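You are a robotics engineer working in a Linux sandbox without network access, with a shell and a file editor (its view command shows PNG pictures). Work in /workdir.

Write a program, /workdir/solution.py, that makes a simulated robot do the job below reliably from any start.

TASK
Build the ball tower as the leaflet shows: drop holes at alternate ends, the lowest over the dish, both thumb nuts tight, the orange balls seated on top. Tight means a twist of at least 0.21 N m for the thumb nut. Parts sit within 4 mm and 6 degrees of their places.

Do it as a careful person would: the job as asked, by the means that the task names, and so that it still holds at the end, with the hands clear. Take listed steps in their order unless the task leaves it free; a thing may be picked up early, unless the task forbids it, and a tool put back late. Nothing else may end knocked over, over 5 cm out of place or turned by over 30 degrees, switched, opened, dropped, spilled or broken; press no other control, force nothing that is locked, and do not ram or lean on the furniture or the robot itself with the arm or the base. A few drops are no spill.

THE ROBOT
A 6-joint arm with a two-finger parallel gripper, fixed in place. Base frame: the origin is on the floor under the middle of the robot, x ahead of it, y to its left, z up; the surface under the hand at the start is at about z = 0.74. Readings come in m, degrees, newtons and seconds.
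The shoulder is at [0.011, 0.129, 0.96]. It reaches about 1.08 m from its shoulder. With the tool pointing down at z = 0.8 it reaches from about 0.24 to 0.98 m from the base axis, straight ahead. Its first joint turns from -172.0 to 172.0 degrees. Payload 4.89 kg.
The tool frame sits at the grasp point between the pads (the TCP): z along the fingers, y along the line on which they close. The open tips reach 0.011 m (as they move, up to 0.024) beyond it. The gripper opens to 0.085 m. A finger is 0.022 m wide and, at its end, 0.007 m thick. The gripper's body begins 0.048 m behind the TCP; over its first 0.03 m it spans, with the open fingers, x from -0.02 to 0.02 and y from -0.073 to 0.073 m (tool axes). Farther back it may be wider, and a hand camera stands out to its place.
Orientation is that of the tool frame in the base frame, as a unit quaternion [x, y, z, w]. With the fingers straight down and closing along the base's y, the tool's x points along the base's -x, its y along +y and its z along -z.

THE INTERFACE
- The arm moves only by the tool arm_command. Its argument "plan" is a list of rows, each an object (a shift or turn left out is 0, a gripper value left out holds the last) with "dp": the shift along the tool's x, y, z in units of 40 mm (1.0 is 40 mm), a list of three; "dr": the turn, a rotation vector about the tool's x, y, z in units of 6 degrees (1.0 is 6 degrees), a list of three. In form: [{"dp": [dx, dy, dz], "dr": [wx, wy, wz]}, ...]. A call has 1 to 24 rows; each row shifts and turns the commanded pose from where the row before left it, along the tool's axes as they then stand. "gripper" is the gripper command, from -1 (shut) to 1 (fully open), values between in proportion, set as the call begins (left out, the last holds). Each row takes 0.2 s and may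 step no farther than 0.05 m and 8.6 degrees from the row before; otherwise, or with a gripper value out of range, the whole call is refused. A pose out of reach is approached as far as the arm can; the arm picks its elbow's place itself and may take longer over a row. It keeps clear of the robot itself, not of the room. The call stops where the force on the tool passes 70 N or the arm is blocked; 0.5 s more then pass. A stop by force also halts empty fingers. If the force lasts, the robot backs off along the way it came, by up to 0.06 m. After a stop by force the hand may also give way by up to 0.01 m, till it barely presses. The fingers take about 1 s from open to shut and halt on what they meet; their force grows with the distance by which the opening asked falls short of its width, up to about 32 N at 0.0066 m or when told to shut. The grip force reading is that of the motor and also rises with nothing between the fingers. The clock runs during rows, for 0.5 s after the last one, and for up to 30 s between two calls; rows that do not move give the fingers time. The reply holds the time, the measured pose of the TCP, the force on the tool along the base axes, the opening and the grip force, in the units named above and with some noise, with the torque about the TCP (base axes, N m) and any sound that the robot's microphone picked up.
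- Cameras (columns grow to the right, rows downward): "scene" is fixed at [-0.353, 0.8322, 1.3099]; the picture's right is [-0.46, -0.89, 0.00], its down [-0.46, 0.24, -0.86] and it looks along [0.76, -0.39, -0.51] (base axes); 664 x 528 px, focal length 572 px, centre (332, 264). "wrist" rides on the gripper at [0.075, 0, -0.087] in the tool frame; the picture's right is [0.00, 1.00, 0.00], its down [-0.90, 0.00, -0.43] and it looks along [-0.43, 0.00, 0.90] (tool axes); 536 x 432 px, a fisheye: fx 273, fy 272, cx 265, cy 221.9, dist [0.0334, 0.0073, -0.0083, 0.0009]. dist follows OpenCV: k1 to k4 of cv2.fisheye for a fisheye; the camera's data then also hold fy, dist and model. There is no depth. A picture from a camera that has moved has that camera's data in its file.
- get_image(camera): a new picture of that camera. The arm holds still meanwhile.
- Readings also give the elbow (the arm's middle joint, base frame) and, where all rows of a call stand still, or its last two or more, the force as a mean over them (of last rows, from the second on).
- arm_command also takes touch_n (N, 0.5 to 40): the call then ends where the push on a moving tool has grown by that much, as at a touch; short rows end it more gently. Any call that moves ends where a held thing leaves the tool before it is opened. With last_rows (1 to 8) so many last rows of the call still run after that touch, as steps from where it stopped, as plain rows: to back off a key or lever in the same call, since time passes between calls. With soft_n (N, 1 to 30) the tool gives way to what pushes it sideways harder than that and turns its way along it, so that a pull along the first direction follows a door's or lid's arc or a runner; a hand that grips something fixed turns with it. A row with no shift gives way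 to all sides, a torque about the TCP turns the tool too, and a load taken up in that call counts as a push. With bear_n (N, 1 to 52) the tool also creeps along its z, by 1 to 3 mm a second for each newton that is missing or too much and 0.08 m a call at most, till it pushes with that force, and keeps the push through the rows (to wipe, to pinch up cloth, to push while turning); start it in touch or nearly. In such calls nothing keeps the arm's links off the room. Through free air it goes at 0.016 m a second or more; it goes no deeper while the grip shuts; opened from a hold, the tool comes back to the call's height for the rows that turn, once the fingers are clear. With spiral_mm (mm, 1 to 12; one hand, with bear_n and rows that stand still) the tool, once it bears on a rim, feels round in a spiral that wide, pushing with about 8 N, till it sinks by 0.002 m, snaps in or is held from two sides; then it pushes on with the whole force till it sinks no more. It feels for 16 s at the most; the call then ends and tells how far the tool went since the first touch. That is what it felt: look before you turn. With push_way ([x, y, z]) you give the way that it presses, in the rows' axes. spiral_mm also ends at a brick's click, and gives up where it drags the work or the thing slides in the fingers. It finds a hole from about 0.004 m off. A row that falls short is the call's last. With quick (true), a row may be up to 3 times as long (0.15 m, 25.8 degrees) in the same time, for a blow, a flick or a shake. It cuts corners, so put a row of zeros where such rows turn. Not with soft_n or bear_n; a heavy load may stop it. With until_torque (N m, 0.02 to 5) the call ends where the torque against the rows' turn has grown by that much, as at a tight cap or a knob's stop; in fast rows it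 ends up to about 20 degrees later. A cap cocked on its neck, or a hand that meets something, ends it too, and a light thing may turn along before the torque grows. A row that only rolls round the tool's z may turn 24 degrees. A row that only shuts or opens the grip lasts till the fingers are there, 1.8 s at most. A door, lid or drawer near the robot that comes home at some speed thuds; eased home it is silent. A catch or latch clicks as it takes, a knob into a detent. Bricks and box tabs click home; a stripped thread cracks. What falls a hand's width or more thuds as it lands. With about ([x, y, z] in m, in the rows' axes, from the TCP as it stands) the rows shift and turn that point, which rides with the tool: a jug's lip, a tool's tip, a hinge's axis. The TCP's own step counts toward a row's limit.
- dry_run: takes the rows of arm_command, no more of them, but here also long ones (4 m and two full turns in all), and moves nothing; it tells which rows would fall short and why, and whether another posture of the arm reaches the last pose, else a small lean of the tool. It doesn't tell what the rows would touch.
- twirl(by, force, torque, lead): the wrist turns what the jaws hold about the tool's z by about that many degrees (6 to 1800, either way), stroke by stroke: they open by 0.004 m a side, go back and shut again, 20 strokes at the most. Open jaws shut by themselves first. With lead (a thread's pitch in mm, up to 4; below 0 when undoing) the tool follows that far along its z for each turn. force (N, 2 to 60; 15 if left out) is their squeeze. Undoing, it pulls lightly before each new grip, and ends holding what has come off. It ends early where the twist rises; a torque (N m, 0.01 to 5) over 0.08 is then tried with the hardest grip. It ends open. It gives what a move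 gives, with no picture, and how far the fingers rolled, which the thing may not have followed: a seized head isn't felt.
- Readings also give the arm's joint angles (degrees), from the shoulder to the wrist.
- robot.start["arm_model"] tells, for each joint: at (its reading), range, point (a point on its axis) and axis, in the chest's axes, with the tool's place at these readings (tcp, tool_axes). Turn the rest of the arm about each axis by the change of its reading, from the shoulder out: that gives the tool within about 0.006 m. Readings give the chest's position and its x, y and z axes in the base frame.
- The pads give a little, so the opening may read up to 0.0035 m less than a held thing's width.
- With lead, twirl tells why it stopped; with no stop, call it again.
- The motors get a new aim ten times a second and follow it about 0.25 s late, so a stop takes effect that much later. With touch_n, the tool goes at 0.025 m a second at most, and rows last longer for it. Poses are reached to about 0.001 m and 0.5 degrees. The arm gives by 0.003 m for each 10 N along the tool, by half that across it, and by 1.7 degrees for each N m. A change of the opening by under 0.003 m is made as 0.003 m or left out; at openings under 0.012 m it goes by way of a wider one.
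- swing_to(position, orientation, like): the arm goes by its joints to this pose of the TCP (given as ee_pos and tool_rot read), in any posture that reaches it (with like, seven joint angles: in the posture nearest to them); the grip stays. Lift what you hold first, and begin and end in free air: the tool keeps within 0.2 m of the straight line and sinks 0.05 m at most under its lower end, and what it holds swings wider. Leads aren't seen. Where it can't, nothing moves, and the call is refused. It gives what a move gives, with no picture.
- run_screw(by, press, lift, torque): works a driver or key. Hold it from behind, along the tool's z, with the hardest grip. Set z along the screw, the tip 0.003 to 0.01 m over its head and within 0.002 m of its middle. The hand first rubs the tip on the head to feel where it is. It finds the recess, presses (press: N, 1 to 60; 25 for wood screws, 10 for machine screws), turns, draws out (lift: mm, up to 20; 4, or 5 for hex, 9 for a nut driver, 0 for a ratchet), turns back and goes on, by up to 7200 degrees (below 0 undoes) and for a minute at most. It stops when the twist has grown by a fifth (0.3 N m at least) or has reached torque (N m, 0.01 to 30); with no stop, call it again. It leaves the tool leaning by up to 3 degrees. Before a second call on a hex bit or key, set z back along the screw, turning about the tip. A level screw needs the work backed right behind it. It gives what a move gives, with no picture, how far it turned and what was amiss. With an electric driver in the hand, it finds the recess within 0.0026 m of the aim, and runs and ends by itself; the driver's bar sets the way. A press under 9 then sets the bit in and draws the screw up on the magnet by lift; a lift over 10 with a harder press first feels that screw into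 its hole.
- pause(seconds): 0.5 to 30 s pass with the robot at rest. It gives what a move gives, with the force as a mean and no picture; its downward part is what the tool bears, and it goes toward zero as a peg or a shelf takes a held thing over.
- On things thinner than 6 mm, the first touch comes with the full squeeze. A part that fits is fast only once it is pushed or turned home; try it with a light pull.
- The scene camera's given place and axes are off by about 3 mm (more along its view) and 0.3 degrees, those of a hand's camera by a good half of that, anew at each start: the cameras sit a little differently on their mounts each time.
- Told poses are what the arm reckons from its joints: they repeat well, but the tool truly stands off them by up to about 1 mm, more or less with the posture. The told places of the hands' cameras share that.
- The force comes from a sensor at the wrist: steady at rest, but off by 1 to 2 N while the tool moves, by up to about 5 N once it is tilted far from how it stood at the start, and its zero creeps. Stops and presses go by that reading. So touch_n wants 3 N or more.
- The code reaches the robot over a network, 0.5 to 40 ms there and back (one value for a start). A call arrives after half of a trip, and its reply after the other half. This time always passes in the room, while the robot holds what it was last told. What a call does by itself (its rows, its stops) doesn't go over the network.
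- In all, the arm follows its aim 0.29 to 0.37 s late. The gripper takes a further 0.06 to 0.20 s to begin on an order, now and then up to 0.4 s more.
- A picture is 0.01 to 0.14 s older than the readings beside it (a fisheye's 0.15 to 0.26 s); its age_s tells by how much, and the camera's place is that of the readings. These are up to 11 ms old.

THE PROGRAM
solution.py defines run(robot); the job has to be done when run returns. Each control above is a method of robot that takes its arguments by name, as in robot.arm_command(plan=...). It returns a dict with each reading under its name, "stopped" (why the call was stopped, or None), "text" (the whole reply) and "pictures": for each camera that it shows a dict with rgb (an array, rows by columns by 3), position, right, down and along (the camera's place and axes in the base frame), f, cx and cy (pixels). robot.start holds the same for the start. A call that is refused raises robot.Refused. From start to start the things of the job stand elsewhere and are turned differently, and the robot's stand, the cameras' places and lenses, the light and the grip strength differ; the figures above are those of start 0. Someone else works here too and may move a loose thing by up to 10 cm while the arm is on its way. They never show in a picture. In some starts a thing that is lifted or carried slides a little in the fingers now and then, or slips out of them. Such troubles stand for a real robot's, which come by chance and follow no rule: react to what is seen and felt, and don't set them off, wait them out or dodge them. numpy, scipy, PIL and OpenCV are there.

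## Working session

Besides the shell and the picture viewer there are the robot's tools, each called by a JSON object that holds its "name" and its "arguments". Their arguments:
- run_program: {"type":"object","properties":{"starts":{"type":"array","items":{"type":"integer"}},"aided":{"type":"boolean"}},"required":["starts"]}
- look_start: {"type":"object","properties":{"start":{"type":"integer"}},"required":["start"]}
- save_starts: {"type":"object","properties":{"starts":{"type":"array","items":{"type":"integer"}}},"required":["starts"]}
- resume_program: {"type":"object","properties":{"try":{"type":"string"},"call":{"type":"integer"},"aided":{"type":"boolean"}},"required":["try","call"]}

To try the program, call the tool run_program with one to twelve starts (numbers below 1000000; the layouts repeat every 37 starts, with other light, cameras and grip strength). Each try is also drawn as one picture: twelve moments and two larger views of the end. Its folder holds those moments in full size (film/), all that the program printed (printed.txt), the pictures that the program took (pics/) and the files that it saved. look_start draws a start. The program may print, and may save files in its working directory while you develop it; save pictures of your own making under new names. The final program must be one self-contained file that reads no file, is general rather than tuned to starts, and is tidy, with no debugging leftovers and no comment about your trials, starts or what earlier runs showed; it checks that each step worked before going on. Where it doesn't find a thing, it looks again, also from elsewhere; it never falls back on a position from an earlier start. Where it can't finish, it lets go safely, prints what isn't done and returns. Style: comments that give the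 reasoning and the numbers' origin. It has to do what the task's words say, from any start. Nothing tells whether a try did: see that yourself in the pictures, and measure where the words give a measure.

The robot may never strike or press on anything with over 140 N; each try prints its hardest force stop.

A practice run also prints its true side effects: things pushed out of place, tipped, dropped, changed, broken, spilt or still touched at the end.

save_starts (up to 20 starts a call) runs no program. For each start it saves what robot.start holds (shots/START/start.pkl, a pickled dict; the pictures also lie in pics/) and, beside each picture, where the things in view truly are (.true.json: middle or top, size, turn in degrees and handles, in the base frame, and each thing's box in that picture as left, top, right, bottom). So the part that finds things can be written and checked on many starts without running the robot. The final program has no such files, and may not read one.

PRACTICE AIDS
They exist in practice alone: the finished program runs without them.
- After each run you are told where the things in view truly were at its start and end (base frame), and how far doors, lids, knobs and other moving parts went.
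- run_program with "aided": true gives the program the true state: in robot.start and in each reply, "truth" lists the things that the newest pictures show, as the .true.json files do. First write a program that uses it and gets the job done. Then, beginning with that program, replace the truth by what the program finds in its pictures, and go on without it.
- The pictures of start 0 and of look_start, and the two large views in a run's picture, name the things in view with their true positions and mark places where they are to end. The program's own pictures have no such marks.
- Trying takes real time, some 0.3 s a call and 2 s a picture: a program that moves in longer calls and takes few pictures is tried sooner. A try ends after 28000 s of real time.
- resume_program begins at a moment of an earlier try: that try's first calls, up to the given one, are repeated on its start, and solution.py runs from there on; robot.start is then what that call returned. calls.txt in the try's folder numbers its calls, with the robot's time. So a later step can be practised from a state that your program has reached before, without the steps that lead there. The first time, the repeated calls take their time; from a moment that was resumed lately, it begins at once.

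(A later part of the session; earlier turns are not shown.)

```bash
cd /workdir && cat src/g_build.py src/z_run.py
```

```text
# --------------------------------------------------------------------------------------
# The steps of the leaflet
# --------------------------------------------------------------------------------------

def leaflet_places():
    """Where each part belongs, in the base's own frame and in the leaflet's order."""
    level = BOXES["base"][2]
    places = [Part("dish", [DROP_X, 0, level])]
    for count, name in enumerate(RAMPS):
        places += [Part("spacer", [x, 0, level]) for x in (-ROD_X, ROD_X)]
        level += ROUND["spacer"][1]
        places.append(Part("ramp", [0, 0, level], turn([0, 0, 180 * count]), name))
        level += BOXES["ramp"][2]
    places.append(Part("bar", [0, 0, level]))
    level += BOXES["bar"][2]
    places += [Part("nut", [x, 0, level]) for x in (-ROD_X, ROD_X)]
    # The balls sink into their seats, and the funnel's spout goes through the bar's plate.
    places += [Part("ball", [x, 0, level - 0.004]) for x in SEATS_X]
    return places + [Part("funnel", [FUNNEL_X, 0, level - 0.008])]


# How well a part's outline has to match for it to count as in its place.
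SEEN = {"dish": 0.5, "spacer": 0.36, "ramp": 0.5, "bar": 0.5, "nut": 0.36, "ball": 0.4, "funnel": 0.52}


def raised(place, height):
    """The same place, with the part's underside at this height above the floor."""
    return Part(place.kind, [*place.origin[:2], height - TABLE], place.frame, place.name)


class Builder(Worker):
    """Builds the tower. Places are parts given in the base's own frame, so they follow the base."""

    def target(self, place):
        return place.carried(self.bench.base.origin, self.bench.base.frame)

    def pose(self, place, up=0.0):
        """Where the hand has to be for the held part to be so far above its place."""
        point, frame = hand_pose(self.held, self.target(place))
        return point + up * UP, frame

    def height_over(self, place):
        return self.arm.p[2] - self.pose(place)[0][2]

    def fetch(self, place, rise):
        """Takes a part for this place. Gives the place, turned to suit the arm."""
        bench, targets = self.bench, turned_ways(self.target(place))

        def grip_for(part):
            return choose_grip(bench, part, firm_grips(part),
                               lambda held, gap: bench.best_pose(held, targets, gap, rise)[1])

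        for _ in range(7):
            parts = sorted(self.loose(place.name), key=lambda part: (part.lying, self.kin.polar(part.origin)[0]))
            # One that has fallen onto the tower would be built in under the next level.
            parts = [part for part in parts if floor_under(part.centre, [bench.base]) > TABLE] or parts
            for part in parts:
                grip = grip_for(part)
                if grip:
                    self.take(part, grip)
                    target, trouble = bench.best_pose(self.held, targets, grip.opening, rise)
                    if trouble == np.inf and np.linalg.norm(self.held.centre - grip.held.centre) > 0.005:
                        raise Mishap("the %s sits badly in the fingers" % part.name)
                    return target.in_tool(bench.base.origin, bench.base.frame)
            self.bring_near(parts, grip_for)
        raise Failed("the %s cannot be gripped so that it can be built in" % place.name)

    def sight(self, place, up):
        """Measures the held part and the tower in the same pictures, so that the camera's errors cancel."""
        views = []
        # A long part would hide the rods, so it is held to one side of them and then to the other.
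        for aside in (0.045, -0.045) if place.kind in BOXES else (0,):
            point, frame = self.pose(place, up)
            # The picture ends 0.13 m from the tool's axis, and the rod on the camera's side has to be well within it.
            farthest = max((self.bench.base.at(x, 0, ROD_TOP - TABLE) - point) @ frame[:, 0] for x in (-ROD_X, ROD_X))
            ahead = max(0, farthest - 0.11) * (place.kind in BOXES)
            if self.travel(point + aside * frame[:, 1] + ahead * np.cross(UP, frame[:, 1]), frame):
                view = self.look()
                views.append(view.without(self.fit_held(view).solid()))
        if not views:
            raise Mishap("there is no clear way to the tower with the %s" % place.name)
        base = fit(self.bench.base, views)
        say(self, 'sight', base.match, (base.origin - self.bench.base.origin)[:2] * 1000, end=' ')
        if base.match < 0.47:
            raise Mishap("the base is not where it was")
        if place.kind in ("spacer", "ramp", "bar", "nut"):
            base.rods_only = True
            base = fit(base, views, ON_TABLE * [[0.03], [0.03], [0.01]], (2.5, 1.5, 1.5))
            say(self, base.match, end=' ')
            base.rods_only = False
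        self.bench.base = base

    def settle(self, point, frame):
        """Puts the hand within 0.35 mm of a pose, or as near as it will go.

        The arm steps on a grid of 1 mm and 0.5 degrees. A short detour with the tool
        turned shifts that grid, so each return ends with another error.
        """
        arm = self.arm
        self.move(point, frame, step=0.011, still=2)
        for count in range(8):
            twist = turn_between(frame, arm.frame)[2] * (self.held.kind in BOXES)
            if np.hypot(*(arm.p - point)[:2]) + ROD_X * abs(np.radians(twist)) < 0.00035 + 0.00004 * count:
                break
            first, second = turn(3 * heading(137 * count)), turn(3 * heading(137 * count + 90))
            arm.follow([point + 0.012 * UP, point + 0.012 * UP, point + 0.003 * UP, point],
                       [first @ frame, second @ frame, frame, frame], still=2)
        self.check_hold()
        say(self, 'settle', count, (arm.p - point)[:2] * 1000, twist, end=' ')

    def wriggle(self, down):
        """Presses the part down a little while its holes are drawn round and across the rods."""
        arm, steps = self.arm, np.arange(1, 17)
        # Two circles of 1 mm, with twists of 0.5 degrees: the least steps that the arm makes.
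        circles = 0.001 * heading(45 * steps) * (steps < 16)[:, None]
        points = arm.p + circles - down * np.minimum(1, steps / 8)[:, None] * UP
        twists = 0.5 * np.sin(np.radians(112.5 * steps)) * (self.held.kind in BOXES)
        arm.follow(points, turn(twists[:, None] * UP) @ arm.frame, still=2)
        self.check_hold()

    def ease(self, free_force):
        """Steps away from whatever presses on the part's side. The holes have 1 mm of play."""
        for _ in range(4):
            push = (self.arm.force - free_force) * [1, 1, 0]
            if np.linalg.norm(push) < 1.2:
                break
            self.move(self.arm.p + 0.001 * unit(push), still=3)
            say(self, 'ease', self.arm.force - free_force, end=' ')

    def lift_level(self):
        """Lifts the part 3 mm off what it has caught on, and gives the height of that.

        Caught at one end, a part swings in the fingers, so it is levelled about its higher end.
        """
        arm = self.arm
        arm.wait(2)
        held = self.fit_held(self.look(), caught=True)
        caught = held.at(np.copysign(ROD_X, held.frame[2, 0]) * (held.kind in BOXES), 0, 0)
        spin = turn(np.degrees(np.cross(held.frame[:, 2], UP)))
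        self.move(caught + spin @ (arm.p - caught) + 0.003 * UP, spin @ arm.frame, step=0.004, still=3)
        say(self, 'level', np.degrees(np.cross(held.frame[:, 2], UP)), (caught[2] - ROD_TOP) * 1000, end=' ')
        return caught[2]

    def has_swung(self):
        """Whether the part has turned in the fingers. That takes too little force to be felt."""
        before = self.held
        self.fit_held(self.look(), caught=True)
        # Two fits of a part that sits still differ by up to 0.4 degrees.
        swung, self.held = np.linalg.norm(turn_between(before.frame, self.held.frame)) > 0.75, before
        return swung

    def work_down(self, place, mouth):
        """Lowers a part to its place, and frees it where it catches. False if it will not go in.

        The force reading is off by up to 2 N while the tool moves, so 4 N and more count as a catch.
        """
        arm, seat = self.arm, self.target(place).origin[2]
        line, frame, free_force = arm.p, arm.frame, arm.force
        # Ledges are passed wriggling. Long parts always catch on the step below the thread, so it is one.
        ledges, catches = [THREAD_END] * (place.kind in BOXES), 0
        # With only one end on its rod, a long part would wedge at about 3 degrees. So it is checked well before that.
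        check = gate = [mouth - 0.0035] * (place.kind in BOXES)
        while catches < 7:
            # Rows drift by the error of the tool's axes, so the way is taken in stages of 40 mm.
            height = seat + self.height_over(place)
            ahead = [ledge + 0.002 for ledge in ledges if height - 0.04 < ledge < height - 0.001]
            goal = max(ahead + check + [height - 0.04, seat - 0.003])
            arrived = self.move([*line[:2], arm.p[2] + goal - height], frame, step=0.004, touch_n=6, still=3)
            say(self, '\n   down', self.height_over(place) * 1000, arm.force - free_force, arrived, end=' ')
            if self.height_over(place) < 0.003:
                return True
            if arrived and np.hypot(*(arm.force - free_force)[:2]) > 1.2:
                self.ease(free_force)
                line = arm.p
            # Under more than a light load the rods only sway along with a wriggle.
            for _ in range(2 if goal in ahead and arrived else 0):
                if (arm.force - free_force)[2] < 4:
                    self.wriggle(0.002)
            caught = not arrived or (arm.force - free_force)[2] > 4
            if goal in check and not caught:
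                caught, check = self.has_swung(), []
            if caught:
                catches += 1
                if self.lift_level() > mouth - 0.005:
                    if mouth in ledges:
                        break
                    ledges, check = ledges + [mouth], gate
                # After each swing the hand has to lean more, till in the end it would meet a rod on the way down.
                _, trouble = self.bench.best_pose(self.held, [self.target(place)], self.grip.opening, mouth - seat)
                if place.kind in BOXES and trouble == np.inf:
                    raise Mishap("the %s has swung too far in the fingers" % place.name)
                self.ease(free_force)
                line, frame = arm.p, arm.frame
        return False

    def thread(self, place, mouth=ROD_TOP):
        """Brings the held part down over the rods, or into a hole whose mouth is at this height."""
        arm, over = self.arm, raised(place, mouth)
        for offset in SEARCH:
            self.sight(over, 0.034)
            point, frame = self.pose(over, 0.005)
            self.settle(point + offset @ [np.cross(UP, frame[:, 1]), frame[:, 1]], frame)
            if self.work_down(place, mouth):
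                return
            self.move([*arm.p[:2], point[2] + 0.03], step=0.005)
        raise Mishap("the %s does not go in" % place.name)

    def add_threaded(self, place):
        """A spacer, ramp or bar."""
        if place.kind == "spacer":
            # The palm would meet the rod's top, so a spacer slides the rest of the way by itself.
            place = raised(place, ROD_TOP - 0.062)
        rise = ROD_TOP - self.target(place).origin[2] + 0.025
        self.thread(self.fetch(place, rise))
        self.let_go(rise)

    def add_funnel(self, place):
        self.thread(self.fetch(place, 0.045), TABLE + self.bench.base.stack)
        self.let_go(0.045)

    def add_loose(self, place):
        """The dish or a ball: lowered till it rests."""
        rise = max(0.04, ROD_TOP + 0.02 - self.target(place).origin[2])
        place = self.fetch(place, rise)
        self.sight(place, rise)
        self.move(*self.pose(place, 0.016), step=0.005, touch_n=7, still=2)
        self.move(*self.pose(place, -0.006), step=0.002, touch_n=3.5, still=2)
        say(self, 'rest', self.height_over(place) * 1000)
        self.let_go(rise)

    def add_nut(self, place):
        """The nut slides over the rod's tip down to the thread, and is twirled from there."""
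        arm = self.arm
        self.thread(self.fetch(raised(place, THREAD_START), 0.018))
        # The pads centre the nut one way; the other way it is where it was last seen in them.
        nut = Part("nut", [*(arm.p + self.held.centre[0] * arm.frame[:, 0])[:2], THREAD_START])
        self.held = None
        arm.wait(3, gap=self.grip.opening)
        self.tighten(place, nut)

    def tighten(self, place, nut):
        """Twirls a nut that is on its rod till it is tight. The open fingers are round it or above it."""
        arm = self.arm
        # Twirling turns about the tool's axis, so that has to be the rod's.
        grip = Grip(nut, nut.origin, hand_frame(bearing(arm.frame[:, 0])), self.grip.width, 0.005, self.grip.opening)
        self.move(grip.point, grip.frame, step=0.005, touch_n=7, still=2)
        seated = grip.point[2] + self.target(place).origin[2] - nut.origin[2]
        # Tight is 0.21 N m. Weak pads slip at not much more, so the last tries ask for less.
        for torque in (0.26, 0.26, 0.26, 0.26, 0.235, 0.22, 0.215):
            # The hand follows the thread down, in these three turns no farther than the nut's seat.
            lead = np.clip((arm.p[2] - seated) * 1000 / 3, 0.01, PITCH)
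            arm.note(self.robot.twirl(by=1080, force=30, torque=torque, lead=float(lead)))
            say(self, '\n  twirl', arm.reply["fingers rolled"], (arm.p[2] - seated) * 1000, arm.stopped, end=' ')
            if arm.stopped:
                break
        tight = "torque asked" in (arm.stopped or "")
        # A twirl may stop at a peak that is 0.05 N m over what the nut then holds. For a margin the nut is
        # turned on, to 0.34 N m or as far as the pads take it. The base would only slide at about 0.5 N m.
        for _ in range(2 if tight else 0):
            arm.note(self.robot.twirl(by=120, force=30, torque=0.34, lead=0.01))
            say(self, '\n  extra', arm.reply["fingers rolled"], arm.stopped, end=' ')
        self.let_go(0.04)
        if not tight:
            raise Mishap("a thumb nut does not come tight")

    def finish_nut(self, place, views):
        """Tightens a nut that these pictures show on its rod. False if there is none."""
        heights = np.linspace(self.target(place).origin[2], THREAD_START, 4)
        nut = max((self.seen_at(raised(place, height), views) for height in heights), key=lambda nut: nut.match)
        say(self, 'on rod', nut.match, nut.origin[2] * 1000)
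        if nut.match < SEEN["nut"]:
            return False
        nut.origin[:2] = self.target(place).origin[:2]
        self.grip = choose_grip(self.bench, nut, firm_grips(nut), lambda held, gap: 0)
        if self.grip is None:
            raise Failed("the hand cannot get at a thumb nut on its rod")
        self.go(self.grip.point + 0.04 * UP, self.grip.frame, gap=self.grip.opening)
        self.tighten(place, nut)
        return self.is_seated(place, [self.look()])

    def seen_at(self, place, views):
        """The part of this place as the pictures show it. If it is not within 3.5 mm, it does not match."""
        target = self.target(place)
        target.shape = "nut on rod" if place.kind == "nut" else place.kind
        seen = fit(target, views)
        say(self, '%.2f/%.1f' % (seen.match, np.linalg.norm(seen.origin - target.origin) * 1000), end=' ')
        seen.match *= np.linalg.norm(seen.origin - target.origin) < 0.0035
        return seen

    def is_seated(self, place, views):
        """Whether any of these pictures shows the part in its place."""
        say(self, '\n SEATED', place.name, end=' ')
        seated = any(self.seen_at(place, [view]).match > SEEN[place.kind] for view in views)
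        say(self, '')
        return seated

    def add(self, place):
        {"spacer": self.add_threaded, "ramp": self.add_threaded, "bar": self.add_threaded,
         "nut": self.add_nut, "funnel": self.add_funnel}.get(place.kind, self.add_loose)(place)
        if not self.is_seated(place, [self.look()]):
            raise Mishap("the %s is not to be seen in its place" % place.name)

    def bring_base_in(self):
        """Nuts are twirled with the hand upright, which it cannot be beyond 0.865 m. So a base that
        stands too far off is drawn nearer, by less than the 5 cm that things may move."""
        arm, bench, base = self.arm, self.bench, self.bench.base

        def far_rod(tower):
            return max(self.kin.polar(tower.at(x, 0, 0))[0] for x in (-ROD_X, ROD_X))

        def margin(change):
            edges = np.vstack([base.moved(t * change).at(base_outline(UP)[:, :3]) for t in (0.5, 1)])
            return bench.margin(edges, [part.solid() for part in bench.things]).min()

        if far_rod(base) < 0.866 or base.built:
            return
        azimuth = self.kin.polar(base.origin)[1]
        changes = [np.append(-pull * heading(azimuth + skew), [0, 0, spin])
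                   for pull in (0.03, 0.037, 0.044) for skew in range(-40, 41, 10) for spin in range(-20, 21, 5)]
        change = min(changes, key=lambda change: far_rod(base.moved(change)) + abs(change[5]) / 1000
                     + 10 * max(0, 0.004 - margin(change)))
        say(self, 'base', change * [1000, 1000, 1, 1, 1, 1], margin(change), far_rod(base.moved(change)))
        goal = base.moved(change)
        solids = [part.solid() for part in bench.things] + goal.solids()
        grip = choose_grip(bench, base, firm_grips(base),
                           lambda held, gap: bench.trouble(*hand_poses(held, [goal]), gap, 0.12, solids)[0])
        if grip is None:
            raise Failed("the base stands too far off, and the hand cannot get at it")
        self.go(grip.point + 0.12 * UP, grip.frame, gap=OPEN)
        bench.base = fit(base, [self.look()])
        point, frame = hand_pose(grip.held, bench.base)
        if bench.base.match < 0.4 or not self.move(point, frame, step=0.005, touch_n=7):
            raise Mishap("the base is not where it was")
        arm.wait(4, gap=grip.width - 0.007)
        self.move(*hand_pose(grip.held, goal), step=0.004, still=2)
        arm.wait(4, gap=OPEN)
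        self.move(arm.p + 0.12 * UP, step=0.015, still=3)
        bench.base = goal
        self.find_base()
        say(self, 'base', bench.base.match, (bench.base.origin - goal.origin) * 1000)

    def get_clear(self):
        """Straight up: off the rods, or away from the things on the table."""
        arm, base = self.arm, self.bench.base
        if not self.held:
            arm.wait(3, gap=max(arm.gap, self.grip.opening if self.grip else 0))
        by_tower = base and np.hypot(*(arm.p - base.origin)[:2]) < 0.14
        arm.line([*arm.p[:2], max(arm.p[2], ROD_TOP + 0.06 if by_tower else TABLE + 0.1)], step=0.01, still=2)

    def empty_hand(self):
        """Puts the held part down upright if that can be done, else as it was found."""
        if self.held:
            part = self.held.carried(self.arm.p, self.arm.frame)
            for tilt in (0, self.grip.part.tilt):
                free = itertools.islice(self.bench.free_spots(part, tilt), 10)
                spots = [way for spot in free for way in turned_ways(spot)]
                if spots and self.bench.best_pose(self.held, spots, self.grip.opening, HOVER)[1] < np.inf:
                    return self.put_down(spots)
            raise Failed("there is no room to put the %s down" % part.name)

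    def recover(self, place):
        """Gets the hand clear and empty and looks at the bench anew. True if the part is in place after all."""
        bench, spot = self.bench, self.arm.p
        self.get_clear()
        if self.held:
            # The way down has to keep off the base, but the part may hide that from the camera.
            with contextlib.suppress(Failed):
                self.find_base()
            self.empty_hand()
        views = self.find_base()
        self.review(views + self.views_round(spot))
        seat = self.target(place).origin
        bench.things = [part for part in bench.things if np.linalg.norm(part.origin - seat) > 0.004]
        if sum(part.kind == place.kind for part in bench.things + bench.base.built) == KIT[place.kind]:
            return False
        return self.finish_nut(place, views) if place.kind == "nut" else self.is_seated(place, views)

    def build_in(self, place):
        for attempt in range(10):
            try:
                if not (attempt and self.recover(place)):
                    self.bring_base_in()
                    self.add(place)
                self.bench.base.built.append(place)
                return
            except (Mishap, self.robot.Refused) as mishap:
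                print("Trying again, since %s." % mishap)
                say(self, "MISHAP")
        raise Failed("the %s could not be built in" % place.name)

    def missing(self):
        """The places of the leaflet that are still to be filled."""
        built = self.bench.base.built if self.bench.base else []
        return [place for place in leaflet_places()
                if not any(np.allclose(place.origin, done.origin) for done in built)]

    def build(self):
        for _ in range(3):
            for place in self.missing():
                self.build_in(place)
            # What only rests on top may have been brushed off since it was put there.
            views, base = self.find_base(), self.bench.base
            base.built = [place for place in base.built
                          if place.kind not in ("ball", "funnel") or self.is_seated(place, views)]
            if not self.missing():
                return
        raise Failed("a part does not stay on top of the tower")

    def withdraw(self):
        """Puts down what is still in the fingers, and takes the hand up and away."""
        for _ in range(3):
            try:
                self.get_clear()
                self.empty_hand()
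                self.go(self.kin.at(0.45, self.kin.polar(self.arm.p)[1], TRAVEL + 0.06), self.arm.frame)
                return
            except (Failed, self.robot.Refused):
                continue


def run(robot):
    builder = Builder(robot)
    try:
        builder.survey()
        builder.build()
        outcome = "The tower is built."
    except Exception as reason:         # whatever the fault, the hand still has to let go and get clear
        outcome = "Stopped: %s. Not built in: %s." % (reason, ", ".join(place.name for place in builder.missing()))
    builder.withdraw()
    print(outcome)
```

```bash
cd /workdir && cat runs/074_start214/printed.txt | cut -c1-420 | head -90; cat t/s1.py t/q1.py
```

```text
tower (0.4449280999857312, array([-1.55,  0.41,  0.  ])) tower (0.4449280999857312, array([-1.55,  0.41,  0.  ])) tower (0.5471553726305305, array([-1.  ,  0.96,  0.  ])) missing nut 1 [(array([583.46, 594.92, 750.15]), 42, 0.59, 195), (array([256.46, 727.98, 750.15]), 42, 0.47, 0), (array([242.69, 870.85, 754.  ]), 90, 0.42, 0)] | t1310 c49 v22
inspect nut [583.46 594.92 750.15] 42 0.59 4 -> (array([583.87, 595.11, 753.22]), 40, 0.47) | t1338 c60 v26
take nut 40 [0. 0.] 0.69 [0.02 0.02] gap 14.0 33.9 held 0.46 [ 0.87 -3.76  9.2 ] [38.51 19.5   7.71] low 367 124 put -4.03 | t1379 c75 v28
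inspect nut [743.45 234.87 750.13] 40 0.0 4 -> (array([746.83, 231.71, 754.  ]), 90, 0.24) | t1400 c85 v32
missing nut 1 [(array([744.63, 224.51, 747.  ]), 0, 0.62, 331), (array([365.41, 409.51, 754.  ]), 90, 0.39, 6)] | t1416 c93 v35
inspect nut [744.63 224.51 747.  ] 0 0.62 3 -> (array([744.15, 224.86, 747.  ]), 0, 0.49) | t1435 c101 v38
take nut 0 [0. 0.] 0.57 [-1.12  0.07] gap 27.6 28.8 held 0.27 [ 0.01  0.13 -0.24] [-0.09  0.07 -0.  ] low 253 125 held 0.34 [ 0.01  0.07 -0.26] [-0.08  0.11 -0.  ] sight 0.7 [ 0.17 -0.27] 0.66 settle 2 [-0.03  0.13] -0.0 
   down 10.8 [-0.02  0.33 -0.29] False held 0.51 [0.6  0.48 0.96] [ 0.05 15.7   0.  ] level [  0.75 -15.29   0.  ] -0.9 
   down 12.9 [ 0.13  0.45 -0.19] True 
   down 9.4 [-0.94  0.52  0.09] False held 0.42 [-0.   -0.17  0.06] [ 0.14 -0.28 -0.04] level [ 0.19 -0.23  0.  ] -1.7 held 0.44 [ 0.   -0.11  0.02] [ 0.04  0.03 -0.01] sight 0.69 [-0.46 -0.42] 0.46 settle 1 [ 0.28 -0.22] -0.0 
   down 9.41 [0.4  0.09 0.22] False held 0.39 [ 0.05  0.07 -0.04] [ 0.08  1.18 -0.02] level [ 0.27 -1.36  0.  ] -1.58 
   down 13.13 [ 0.03  0.26 -0.12] True 
   down 9.53 [ 0.04 -0.19 -0.13] False held 0.42 [ 0.07 -0.21 -0.18] [ 0.08  2.29 -0.02] level [-0.22 -2.36  0.  ] -1.42 held 0.42 [0.01 0.08 0.03] [ 0.12  0.04 -0.04] sight 0.7 [-0.44 -0.09] 0.44 settle 2 [ 0.06 -0.07] 0.0 
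   down 8.95 [ 0.06 -0.1   0.8 ] False held 0.43 [ 0.03  0.1  -0.05] [ 0.09  0.85 -0.03] level [ 0.1  -0.77  0.  ] -2.01 
   down 12.77 [ 0.24 -0.08  0.21] True 
   down 9.17 [-0.21  0.21  0.5 ] False held 0.43 [ 0.   -0.03 -0.01] [0.   0.11 0.  ] level [-0.22 -0.16  0.  ] -1.83 held 0.43 [0.   0.05 0.  ] [0.   0.04 0.  ] sight 0.67 [-0.08 -0.07] 0.39 settle 3 [-0.3   0.22] 0.0 
   down 9.28 [-0.36  0.13  0.3 ] False held 0.4 [ 0.04  0.09 -0.42] [-0.11  3.66  0.04] level [ 0.   -3.29  0.  ] -1.28 
   down 12.24 [ 0.07  0.25 -0.05] True 
   down 8.94 [-0.17 -0.13 -0.17] False held 0.42 [ 0.2  -0.48 -0.15] [ 0.14  6.06 -0.06] level [ 0.52 -6.14  0.  ] -2.08 held 0.34 [ 0.15 -0.39  0.26] [ 0.45 -0.07 -0.25] sight 0.63 [-0.09 -0.  ] 0.53 settle 1 [-0.17  0.19] 0.0 
   down 8.12 [-0.06  0.06  0.23] False held 0.32 [ 0.16 -0.26  0.13] [ 0.22  1.55 -0.13] level [ 0.1 -1.5  0. ] -3.07 
   down 8.13 [-0.03  0.01  0.16] False held 0.38 [ 0.19 -0.13  0.19] [ 0.2   1.23 -0.12] level [ 0.29 -1.03  0.  ] -3.1 held 0.4 [-0.01 -0.32 -0.02] [ 0.34  0.05 -0.21] sight 0.62 [-0.59 -0.4 ] 0.4 settle 3 [0.17 0.27] -0.0 
   down 8.44 [-0.01  0.07 -0.37] False held 0.35 [-0.19 -0.38 -0.35] [ 0.13  0.46 -0.08] level [ 0.49 -0.25  0.  ] -2.12 
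   down 8.09 [-0.47  0.   -0.14] False held 0.34 [-0.17 -0.07 -0.31] [-0.09  0.4   0.06] level [-0.09 -0.56  0.  ] -2.56 held 0.35 [-0.04  0.07 -0.07] [-0.02  0.09  0.02] sight 0.63 [-0.73 -0.  ] 0.41 settle 0 [-0.27  0.21] 0.0 
   down 8.21 [-0.04  0.19  0.07] False held 0.32 [-0.31  0.11 -0.46] [-0.38 -0.14  0.25] level [-0.83  0.5   0.  ] -2.16 
   down 7.95 [-0.27  0.16  0.88] False held 0.32 [-0.    0.24 -0.03] [-0.39  0.42  0.25] level [-0.39 -0.69  0.  ] -3.04 held 0.34 [-0.07  0.35 -0.1 ] [-0.31  0.    0.21] sight 0.63 [-0.07 -0.19] 0.42 settle 2 [ 0.   -0.27] 0.0 
   down 7.98 [ 0.33 -0.29  0.09] False held 0.45 [-0.74  1.31 -1.98] [-0.18 18.8   0.07] level [  0.8  -18.34   0.  ] -0.54 
   down 13.07 [ 0.09 -0.26 -0.22] True 
   down 10.37 [-0.09 -0.13 -0.31] False held 0.51 [2.52 0.01 2.01] [-0.02 -1.04  0.02] level [-0.27  0.74  0.  ] -3.89 Trying again, since the nut does not go in.
MISHAP | t1660 c251 v64
tower (0.42864792228596243, array([-1.54, -0.36,  0.  ])) tower (0.42864792228596243, array([-1.54, -0.36,  0.  ])) [heard: thud] LOST at [0.86 0.09 1.06] tower (0.5009314828977495, array([-1.85, -0.42,  0.  ])) missing nut 1 [(array([833.02, 111.74, 747.  ]), 0, 0.83, 205)] | t1782 c306 v90
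inspect nut [833.02 111.74 747.  ] 0 0.83 3 -> (array([833.39, 112.2 , 750.08]), 1, 0.67) | t1802 c314 v93
take nut 1 [0. 0.] 0.77 [-0.5   0.09] gap 27.6 28.6 held 0.45 [-0.01  0.56  0.59] [ 0.08  0.12 -0.  ] low 299 125 held 0.47 [-0.01  0.13  0.22] [0.08 0.1  0.  ] sight 0.72 [0.71 0.2 ] 0.47 settle 1 [ 0.2  -0.11] 0.0 
   down 10.87 [-0.21  0.22 -0.39] False held 0.58 [ 0.49 -0.05 -0.08] [-0.14  6.85  0.  ] level [ 0.08 -6.64  0.  ] 0.0 
   down 12.94 [-0.24  0.2  -0.12] True 
   down 2.04 [-2.42 -0.29  0.7 ] False 
  twirl 1050.0 2.52 None 
  twirl 900.0 1.02 None 
  twirl 229.0 0.52 the twist at the wrist rose to the torque asked for 
  extra 1.0 the twist at the wrist rose to the torque asked for 
  extra 0.0 the twist at the wrist rose to the torque asked for 
 SEATED nut 0.60/0.3  | t2049 c348 v98
                                                                                                                                                                                                                                                                                                                                                                                                                                    
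DONE cpu 103
import sys; sys.path.insert(0,'/workdir')
from off import *
# usage: s1.py RUN "[views]" [cols] [what: h b t]
run=sys.argv[1]; ims=[]; what=sys.argv[4] if len(sys.argv)>4 else ''
for i in eval(sys.argv[2]):
    v=runview(run,i); parts=([v.held] if v.held and 'h' in what else [])+([v.base] if 'b' in what else [])+(v.things if 't' in what else [])
    im=draw(v,parts,1); cv2.putText(im,str(i),(5,20),0,.7,(255,0,255),2); ims.append(im); print(i,(v.tcp*1000).round(),np.degrees(np.arcsin(v.frame[2,:2])).round(1),round(v.gap*1000,1))
mont(ims,'v/a.png',int(sys.argv[3]) if len(sys.argv)>3 else 3)
import sys; sys.path.insert(0,'/workdir')
from off import *
# usage: q1.py RUN "[views]" "x,y,z" [k]
run=sys.argv[1]; P=np.array(eval(sys.argv[3])); k=float(sys.argv[4]) if len(sys.argv)>4 else 1.5
ims=[]
for i in eval(sys.argv[2]):
    v=runview(run,i); im=crop(draw(v,[],k),v,P,k,400,400); cv2.putText(im,str(i),(5,20),0,.7,(255,0,255),2); ims.append(im)
mont(ims,'v/a.png',4)
```

```bash
cd /workdir && cat src/d_find.py
```

```text
# --------------------------------------------------------------------------------------
# Finding things in a set of pictures
# --------------------------------------------------------------------------------------

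def floor_under(points, supports):
    """The height that a thing over these points rests at: the table's, or the top of a flat support."""
    floor = np.full(points.shape[:-1], TABLE)
    for support in supports:
        half = np.array(BOXES[support.kind][:2]) / 2
        over = np.all(np.abs((points - support.origin) @ support.frame)[..., :2] < half, -1)
        floor = np.maximum(floor, over * (support.origin[2] + support.height))
    return floor


class TopView:
    """Pictures blended into a map of what is at one height over table and supports: colours, and edges' directions."""

    def __init__(self, views, height, cell=0.0015, supports=()):
        self.height, self.cell, self.supports = height, cell, supports
        # Each picture serves for a square about the place that it is aimed at.
        aims = np.array([view.eye + (view.eye[2] - height) * view.axes[:, 2] * [0.7, 0.7, 0] for view in views])
        spans = np.array([[min(0.36, 1.5 * (view.eye[2] - height))] for view in views])
        self.corner = np.min(aims - spans, 0)[:2]
        size = self.index(np.max(aims + spans, 0)) + 2
        self.colour, self.edges = np.zeros((*size, 3), np.float32), np.zeros(size, np.complex64)
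        self.weight = np.full(size, 1e-9, np.float32)
        for view, first, last in zip(views, self.index(aims - spans), self.index(aims + spans)):
            window = np.s_[first[0]:last[0], first[1]:last[1]]
            points = self.place(np.moveaxis(np.mgrid[window], 0, -1))
            pixels = view.project(points)
            colour = view.colours(pixels)
            # Steep sights count most: they show the least of the things' sides.
            slant = np.sum((points - view.eye)[..., :2] ** 2, -1) / (view.eye[2] - height) ** 2
            weight = cv2.blur(cv2.erode(np.float32(view.shows(pixels)), np.ones((13, 13))), (9, 9))
            weight *= np.exp(-slant / 0.15 - 4 * view.glare[view.index(pixels)])
            level = np.log(cv2.GaussianBlur(colour, (0, 0), 0.7) + 20)
            # Squaring the gradient makes an edge the same whichever side is the brighter.
            square = np.mean((np.gradient(level, axis=0) + 1j * np.gradient(level, axis=1)) ** 2, 2)
            steep = np.sqrt(np.abs(square)) + 1e-9
            self.edges[window] += weight * square / steep ** 2 * np.clip((steep - 0.012) / 0.035, 0, 1)
            self.colour[window] += weight[..., None] * colour
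            self.weight[window] += weight
        self.edges /= self.weight
        self.colour /= self.weight[..., None]

    def index(self, points):
        return np.int32((points[..., :2] - self.corner) / self.cell + 0.5)

    def place(self, index):
        points = np.insert(self.corner + index * self.cell, 2, self.height, axis=-1)
        points[..., 2] += floor_under(points, self.supports) - TABLE
        return points

    def search(self, pieces, yaws, count):
        """The best places (point, yaw, score) for a shape whose pieces all have to lie on edges."""
        reach = max(np.hypot(rows[:, 0], rows[:, 1]).max() for rows in pieces)
        shrink = 3 if reach > 0.05 else 1
        field = ndimage.gaussian_filter(self.edges, 0.6 * shrink)[::shrink, ::shrink]
        (height, width), cell = field.shape, self.cell * shrink
        margin = int(reach / cell) + 2
        real, imaginary = np.pad(field.real, margin), np.pad(field.imag, margin)
        best, best_yaw = np.zeros(field.shape, np.float32), np.zeros(field.shape)
        for yaw in yaws:
            score, spin = 1.0, turn([0, 0, yaw]).T
            for rows in pieces:
                total = np.zeros(field.shape, np.float32)
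                cells, ways = np.int32(rows[:, :3] @ spin / cell + margin + 0.5), rows[:, 3:6] @ spin
                for (i, j, _), (x, y, _) in zip(cells, ways):
                    window = np.s_[i:i + height, j:j + width]
                    total += cv2.addWeighted(real[window], y * y - x * x, imaginary[window], -2 * x * y, 0)
                score = score * np.maximum(total / len(rows), 0.02)
            best_yaw[score > best] = yaw
            best = np.maximum(best, score)
        best **= 1 / len(pieces)
        peaks = np.argwhere((best == ndimage.maximum_filter(best, 9)) & (best > 0.1))
        peaks = peaks[np.argsort(-best[tuple(peaks.T)])[:count]]
        return [(self.place(peak * shrink), best_yaw[tuple(peak)], best[tuple(peak)]) for peak in peaks]

    def table_colour(self):
        """Most of what is plain and right under the camera is table."""
        return np.median(self.colour[(self.weight > 0.3 * self.weight.max()) & (np.abs(self.edges) < 0.05)], 0)


def box_pieces(size):
    x, y = size[0] / 2, size[1] / 2
    return [segment([-x, y, 0], [x, y, 0], 14), segment([-x, -y, 0], [x, -y, 0], 14),
            np.vstack([segment([end, -y, 0], [end, y, 0], 4) for end in (-x, x)])]


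def ring_pieces(radius):
    return [arc(0 * UP, radius, 8, EDGE, middle, 120) for middle in (0, 120, 240)]


def steepest(views, point, count=3):
    """The views that show a point best: from nearly above, and without glare."""
    def fault(view):
        return 0.3 * view.glare[view.index(view.project(point))] - unit(view.eye - point)[2]

    return sorted((view for view in views if view.shows(view.project(point))), key=fault)[:count]


def colours_at(part, places, views):
    pixels = [view.project(part.at(places)) for view in views]
    return [colour for view, own in zip(views, pixels) for colour in view.colours(own[None])[0][view.shows(own)]]


def tint(part, places, views, white):
    """Hue (degrees), saturation and brightness, against the table's, of places on a part."""
    colour = np.median(colours_at(part, places, views) or [white], 0) / white
    return cv2.cvtColor(np.float32(colour)[None, None], cv2.COLOR_RGB2HSV)[0, 0]


def spot(x, z, radius):
    return arc([x, 0, z], radius, 12)[:, :3]


def fit_streak(part, views):
    """Fits a lying spacer. It mirrors the grey table, so it shows only by the gleam along its back."""
    groups = [segment([x, 0, 0], [x + 0.008, 0, 0], 4) for x in (-0.012, -0.004, 0.004)]
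    groups += [segment([-0.012, y, 0], [0.012, y, 0], 4) for y in (-0.009, 0.009)]
    groups += [segment([x, -0.003, 0], [x, 0.003, 0], 4) for x in (-0.015, 0.015)]
    groups += [arc(0 * UP, 0.023, 4, EDGE, middle, 60) for middle in range(0, 360, 60)]
    places = np.vstack(groups)
    centre, yaw, bench = part.centre, bearing(part.frame[:, 2]), views[0].bench
    others = [solid for solid in bench.solids() if 0 < solid.distance(centre) < 0.045]
    for step, turn_step in ((0.002, 6), (0.0007, 2)):
        poses = np.array(list(itertools.product(range(-3, 4), repeat=3))) * [step, step, turn_step] + [*centre[:2], yaw]
        points = (np.insert(poses[:, :2], 2, centre[2] + 0.007, axis=1)[:, None]
                  + places[:, :1] * heading(poses[:, 2:]) + places[:, 1:2] * heading(poses[:, 2:] + 90))
        # In the blue channel the wooden tray, too, is darker than the gleam.
        level = np.log(np.stack([view.colours(view.project(points))[..., 2] for view in views]) + 10)
        if 0.003 < bench.margin(centre, others) < 0.045:
            # It may have rolled up against something white, which then counts as no brighter than the table.
            covered = (bench.margin(points, others) < 0.008) & (np.arange(len(places)) >= 12)
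            level = np.where(covered, np.minimum(level, np.median(level, (1, 2), keepdims=True)), level)
        level = level.reshape(len(views), len(poses), -1, 4).mean(-1)
        contrast = level[..., :3].min(-1) - level[..., 3:].max(-1)
        best = np.argmax((contrast + 2 * (level[..., :3].mean(-1) - level[..., 3:7].mean(-1))).mean(0))
        centre[:2], yaw = poses[best, :2], poses[best, 2]
    result = resting("spacer", centre, yaw, 90, part.floor)
    result.match = np.mean(np.clip(contrast[:, best] / 0.25, -1, 1))
    return result


def refit(part, views):
    """The part as these views show it, if it lies within a few pixels of where it was thought to."""
    if part.rolled:
        return fit_streak(part, views)
    return fit(part, views, reaches=(16, 12, 8, 6, 4, 2.5) if part.kind == "leaflet" else (8, 5, 3, 2, 1.5, 1.5))


def fit_propped(part, views):
    """Fits a part that may have come to lie partly on others. That is less likely, so it counts for less."""
    # Rise, roll and pitch, as the heights of the kit's other parts would give them.
    if part.kind in BOXES:
        lifts = [(0.015, 0, 0), (0.009, 0, 4), (0.009, 0, -4), (0.019, 0, 9), (0.019, 0, -9),
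                 (0.009, 18, 0), (0.009, -18, 0)]
    else:
        lifts = [(rise, 0, 0) for rise in (0.008, 0.015, 0.024)]
        lifts += [(rise, *slope * heading(way)[:2])
                  for rise, slope in ((0.006, 20), (0.009, 35)) for way in range(0, 360, 90)]
    axes = turn([0, 0, part.yaw]).T
    freedom = block_diag(np.diag([0.02, 0.02, 0.006]), np.diag([6.0, 6.0, 10.0]) @ axes)
    poses = [part.moved(np.append(rise * UP, np.array([roll, pitch, 0]) @ axes)) for rise, roll, pitch in lifts]
    best = best_first(fit(pose, views, freedom, (8, 5, 3, 2, 1.5, 1.5)) for pose in poses)[0]
    best.match = (best.match - 0.1) * (best.floor > TABLE - 0.004)
    return best


def best_first(parts):
    return sorted(parts, key=lambda part: -part.match)


def looks_right(part, views, white):
    """Whether the colours, too, are those of this kind. Names a ramp after its hue."""
    if part.kind == "ramp":
        hue, saturation, _ = tint(part, spot(0.093, part.height / 2, 0.004), views, white)
        part.name = min(RAMPS, key=lambda name: abs(wrap(hue - RAMPS[name])))
        return saturation > 0.12
    if part.kind == "ball":
        hue, saturation, _ = tint(part, spot(0, part.height / 2, 0.004), views, white)
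        return 10 < hue < 42 and saturation > 0.15 + tint(part, spot(0, 0, 0.016), views, white)[1]
    if part.kind == "leaflet":
        # Its print tells it from the wall behind the table.
        colours = colours_at(part, arc([0, 0.12, 0], 0.1, 100)[:, :3] @ turn([LEAFLET_SLOPE, 0, 0]).T, views)
        return part.match > 0.62 and len(colours) > 30 and np.mean(np.abs(np.diff(colours, axis=0)) / white) > 0.035
    if part.rolled:
        return tint(part, segment(0 * UP, part.height * UP, 12)[:, :3], views, white)[1] < 0.25
    if part.kind == "nut" and part.lying:
        hue, saturation, _ = tint(part, spot(0, part.band[2], 0.01), views, white)
        return 25 < hue < 75 and saturation > 0.2
    if part.kind in ("spacer", "nut"):
        bore, face = (tint(part, spot(0, part.height, radius), views, white) for radius in (0.001, 0.0068))
        return bore[2] < 0.75 * face[2] and (part.kind == "nut" or face[1] < 0.25)
    if part.kind in ("dish", "funnel"):
        return tint(part, spot(0, part.height, 0.02), views, white)[1] < 0.25
    # Pale wood burns out to white in strong light, so it goes by its outline alone.
    return part.match > 0.55 or part.lying


def guesses(kind, tilt, low, high, count):
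    """Rough poses for a kind at this tilt, from the top views at the low things' level and at the high ones'.
    Each is a list of the poses that look alike from above."""
    if kind == "leaflet":
        foot = [segment([x, 0, 0], [x + 0.14, 0, 0], 8) for x in (-0.21, -0.07, 0.07)]
        # It faces the robot.
        return [[Part(kind, [*point[:2], TABLE] + along * heading(yaw),
                      turn([0, 0, yaw + 180 * (heading(yaw + 90) @ point < 0)]))
                 for along in (0, 0.022, -0.022)] for point, yaw, _ in low.search(foot, np.arange(0, 180, 2), 14)]
    if kind == "spacer" and tilt:
        gleams = low.search(box_pieces((0.023, 0.009)), np.arange(0, 180, 15), 120)
        return [[resting(kind, point, yaw, 90)] for point, yaw, _ in gleams]
    model = resting(kind, 0 * UP, 0, tilt, 0)
    width, thickness, _ = model.band
    across, tall = np.abs(model.frame[1:, 1:]) @ [width, thickness] if kind in BOXES else (width, thickness)
    top = high if model.waist[2] + tall / 2 > 0.02 else low
    if kind in BOXES:
        # A groove or a shadow may have been taken for a side, so the guess is also tried a little beside.
        return [[resting(kind, point + aside * heading(yaw + 90), yaw + flip, tilt)
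                 for flip in (0, 180) for aside in (0, 0.007, -0.007)]
                for point, yaw, _ in top.search(box_pieces((BOXES[kind][0], across)), np.arange(0, 180, 3), count + 6)]
    if tilt % 180:
        rows = placed(model.outline((UP - model.origin) @ model.frame), model.origin, model.frame)
        pieces = [third[::3] for third in np.array_split(rows[np.argsort(bearing(rows.T))], 3)]
        yaws = np.arange(0, 360, 20)
    else:
        pieces, yaws = ring_pieces(width / 2) + (ring_pieces(0.0044) if kind in ("spacer", "nut") else []), [0]
    places = top.search(pieces, yaws, 2 * count + 14)
    if kind == "spacer":
        # On a tray that glares, only the bore shows from above.
        places += top.search(ring_pieces(0.0044), yaws, 60)
    return [[resting(kind, point, yaw, tilt)] for point, yaw, _ in places]


def find(wanted, views, known, agreeing=3, supports=(), fallen=False):
    """Finds up to so many things of each kind, apart from the known ones, best first.

    A find has to match in that many views at once, which rules out the leaflet's drawings.
    Round things are looked for on the table, on the parts' tray and on the supports.
    Fallen things may lie in any way; such finds are less sure, and want a closer look.
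    """
    low, high = (TopView(views, TABLE + height, supports=supports) for height in (0.012, 0.025))
    white, found = low.table_colour(), []

    def taken(part):
        return any(other.solid().distance(part.centre) < 0.004 or part.kind == "ramp" and other.name == part.name
                   for other in known + found if other.kind != "board")

    def set_down(part):
        if part.kind in ROUND:
            trays = [other for other in known + found if other.kind == "board"]
            rise = floor_under(part.centre, [*supports, *trays]) - TABLE
            # A ball lies in one of the tray's holes.
            part.origin[2] += rise - 0.0022 * (part.kind == "ball" and rise > 0)
        return part

    def seen_in(part):
        return steepest(views, part.centre, 6 if part.kind == "leaflet" else agreeing)

    # Big things come first, so that their holes and corners are not taken for small ones.
    order = ["leaflet", "base", "board", "ramp", "bar", "funnel", "dish", "nut", "ball", "spacer"]
    for kind in sorted(wanted, key=order.index):
        missing = wanted[kind]
        # A lying spacer's match is of another sort, so the standing ones are taken first.
        for tilts in [(0,), (90,)] if kind == "spacer" else [TILTS[kind] if fallen else (0,)]:
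            places = [list(map(set_down, poses))
                      for tilt in tilts if missing for poses in guesses(kind, tilt, low, high, missing)]
            fitted = best_first(best_first(refit(pose, seen_in(pose)) for pose in poses)[0]
                                for poses in places if seen_in(poses[0]) and not taken(poses[0]))
            if fallen and kind in BOXES:
                propped = [fit_propped(part, seen_in(part)) for part in fitted[:4] if part.match < 0.65]
                fitted = best_first(fitted + propped)
            for part in fitted:
                if (missing and part.match > (0.35 if fallen else 0.52)
                        and looks_right(part, seen_in(part), white) and not taken(part)):
                    found.append(part)
                    missing -= 1
    return found


def find_tower(tower, views):
    """The tower as these pictures show it: where it was, else wherever the long sides of its top level show."""
    def fitted(guess, reaches=(8, 5, 3, 2, 1.5, 1.5)):
        return fit(guess, steepest(views, guess.centre, 4), reaches=reaches)

    if fitted(tower).match > 0.55:
        return fitted(tower)
    sides = box_pieces(BOXES["ramp" if tower.stack > tower.height else "base"])[:2]
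    # Spacers and nuts hide the level's ends, so many places along it are tried.
    places = [(point + along * heading(yaw) + aside * heading(yaw + 90), wrap(2 * (yaw - tower.yaw)) / 2)
              for point, yaw, _ in TopView(views, TABLE + tower.stack).search(sides, np.arange(0, 180, 2), 5)
              for along in np.linspace(-0.05, 0.05, 9) for aside in (0, 0.006, -0.006)]
    rough = [fitted(tower.moved(np.array([*(point - tower.origin)[:2], 0, 0, 0, spin])), (8, 4, 2))
             for point, spin in places]
    return best_first(map(fitted, [tower] + best_first(rough)[:5]))[0]


def identify(guess, views):
    """Tries all the ways in which a fallen part may lie on close-ups of it, and gives the best."""
    if guess.kind == "ball":
        return fit(guess, views, 0.02 * np.eye(3, 6), (14, 10, 7, 4, 2.5, 1.5, 1.5))
    floor = TABLE if guess.kind in BOXES else guess.floor
    poses = [resting(guess.kind, guess.waist, guess.yaw + yaw, tilt, floor, guess.name) for tilt in TILTS[guess.kind]
             for yaw in ((0, 180) if guess.kind in BOXES else range(0, 360, 45) if tilt % 180 else (0,))]
    fitted = best_first(fit(pose, views, reaches=(14, 10, 7, 4, 2.5, 1.5, 1.5)) for pose in [guess] + poses)
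    # On top of another part, one that is the right way up may match worse than the others do at first.
    return best_first(fitted + [fit_propped(part, views) for part in fitted[:4] + poses[:1 + (guess.kind in BOXES)]])[0]
```

```bash
cd /workdir && python3 t/q1.py 074 "[35,36,37,38,90,91,92,93]" "0.7444,0.2247,0.747" 1.5 2>&1 | tail -3; cp v/a.png v/a1.png; python3 t/q1.py 074 "[90,91,92,93]" "0.8334,0.1122,0.747" 1.5 | tail -3; cp v/a.png v/a2.png; python3 t/s1.py 074 "[39,40,41,94,95,96]" 3 h
```

```text
39 [744. 225. 826.] [-0.4  0.1] 44.4
40 [743. 225. 825.] [0.1 0.2] 27.6
41 [ 450.  172. 1021.] [-0.1  0.2] 27.6
94 [833. 112. 828.] [-0.2 -0.1] 44.4
95 [833. 112. 828.] [-0.2 -0.1] 27.6
96 [ 450.  171. 1023.] [ 0.5 -0.9] 27.6
```

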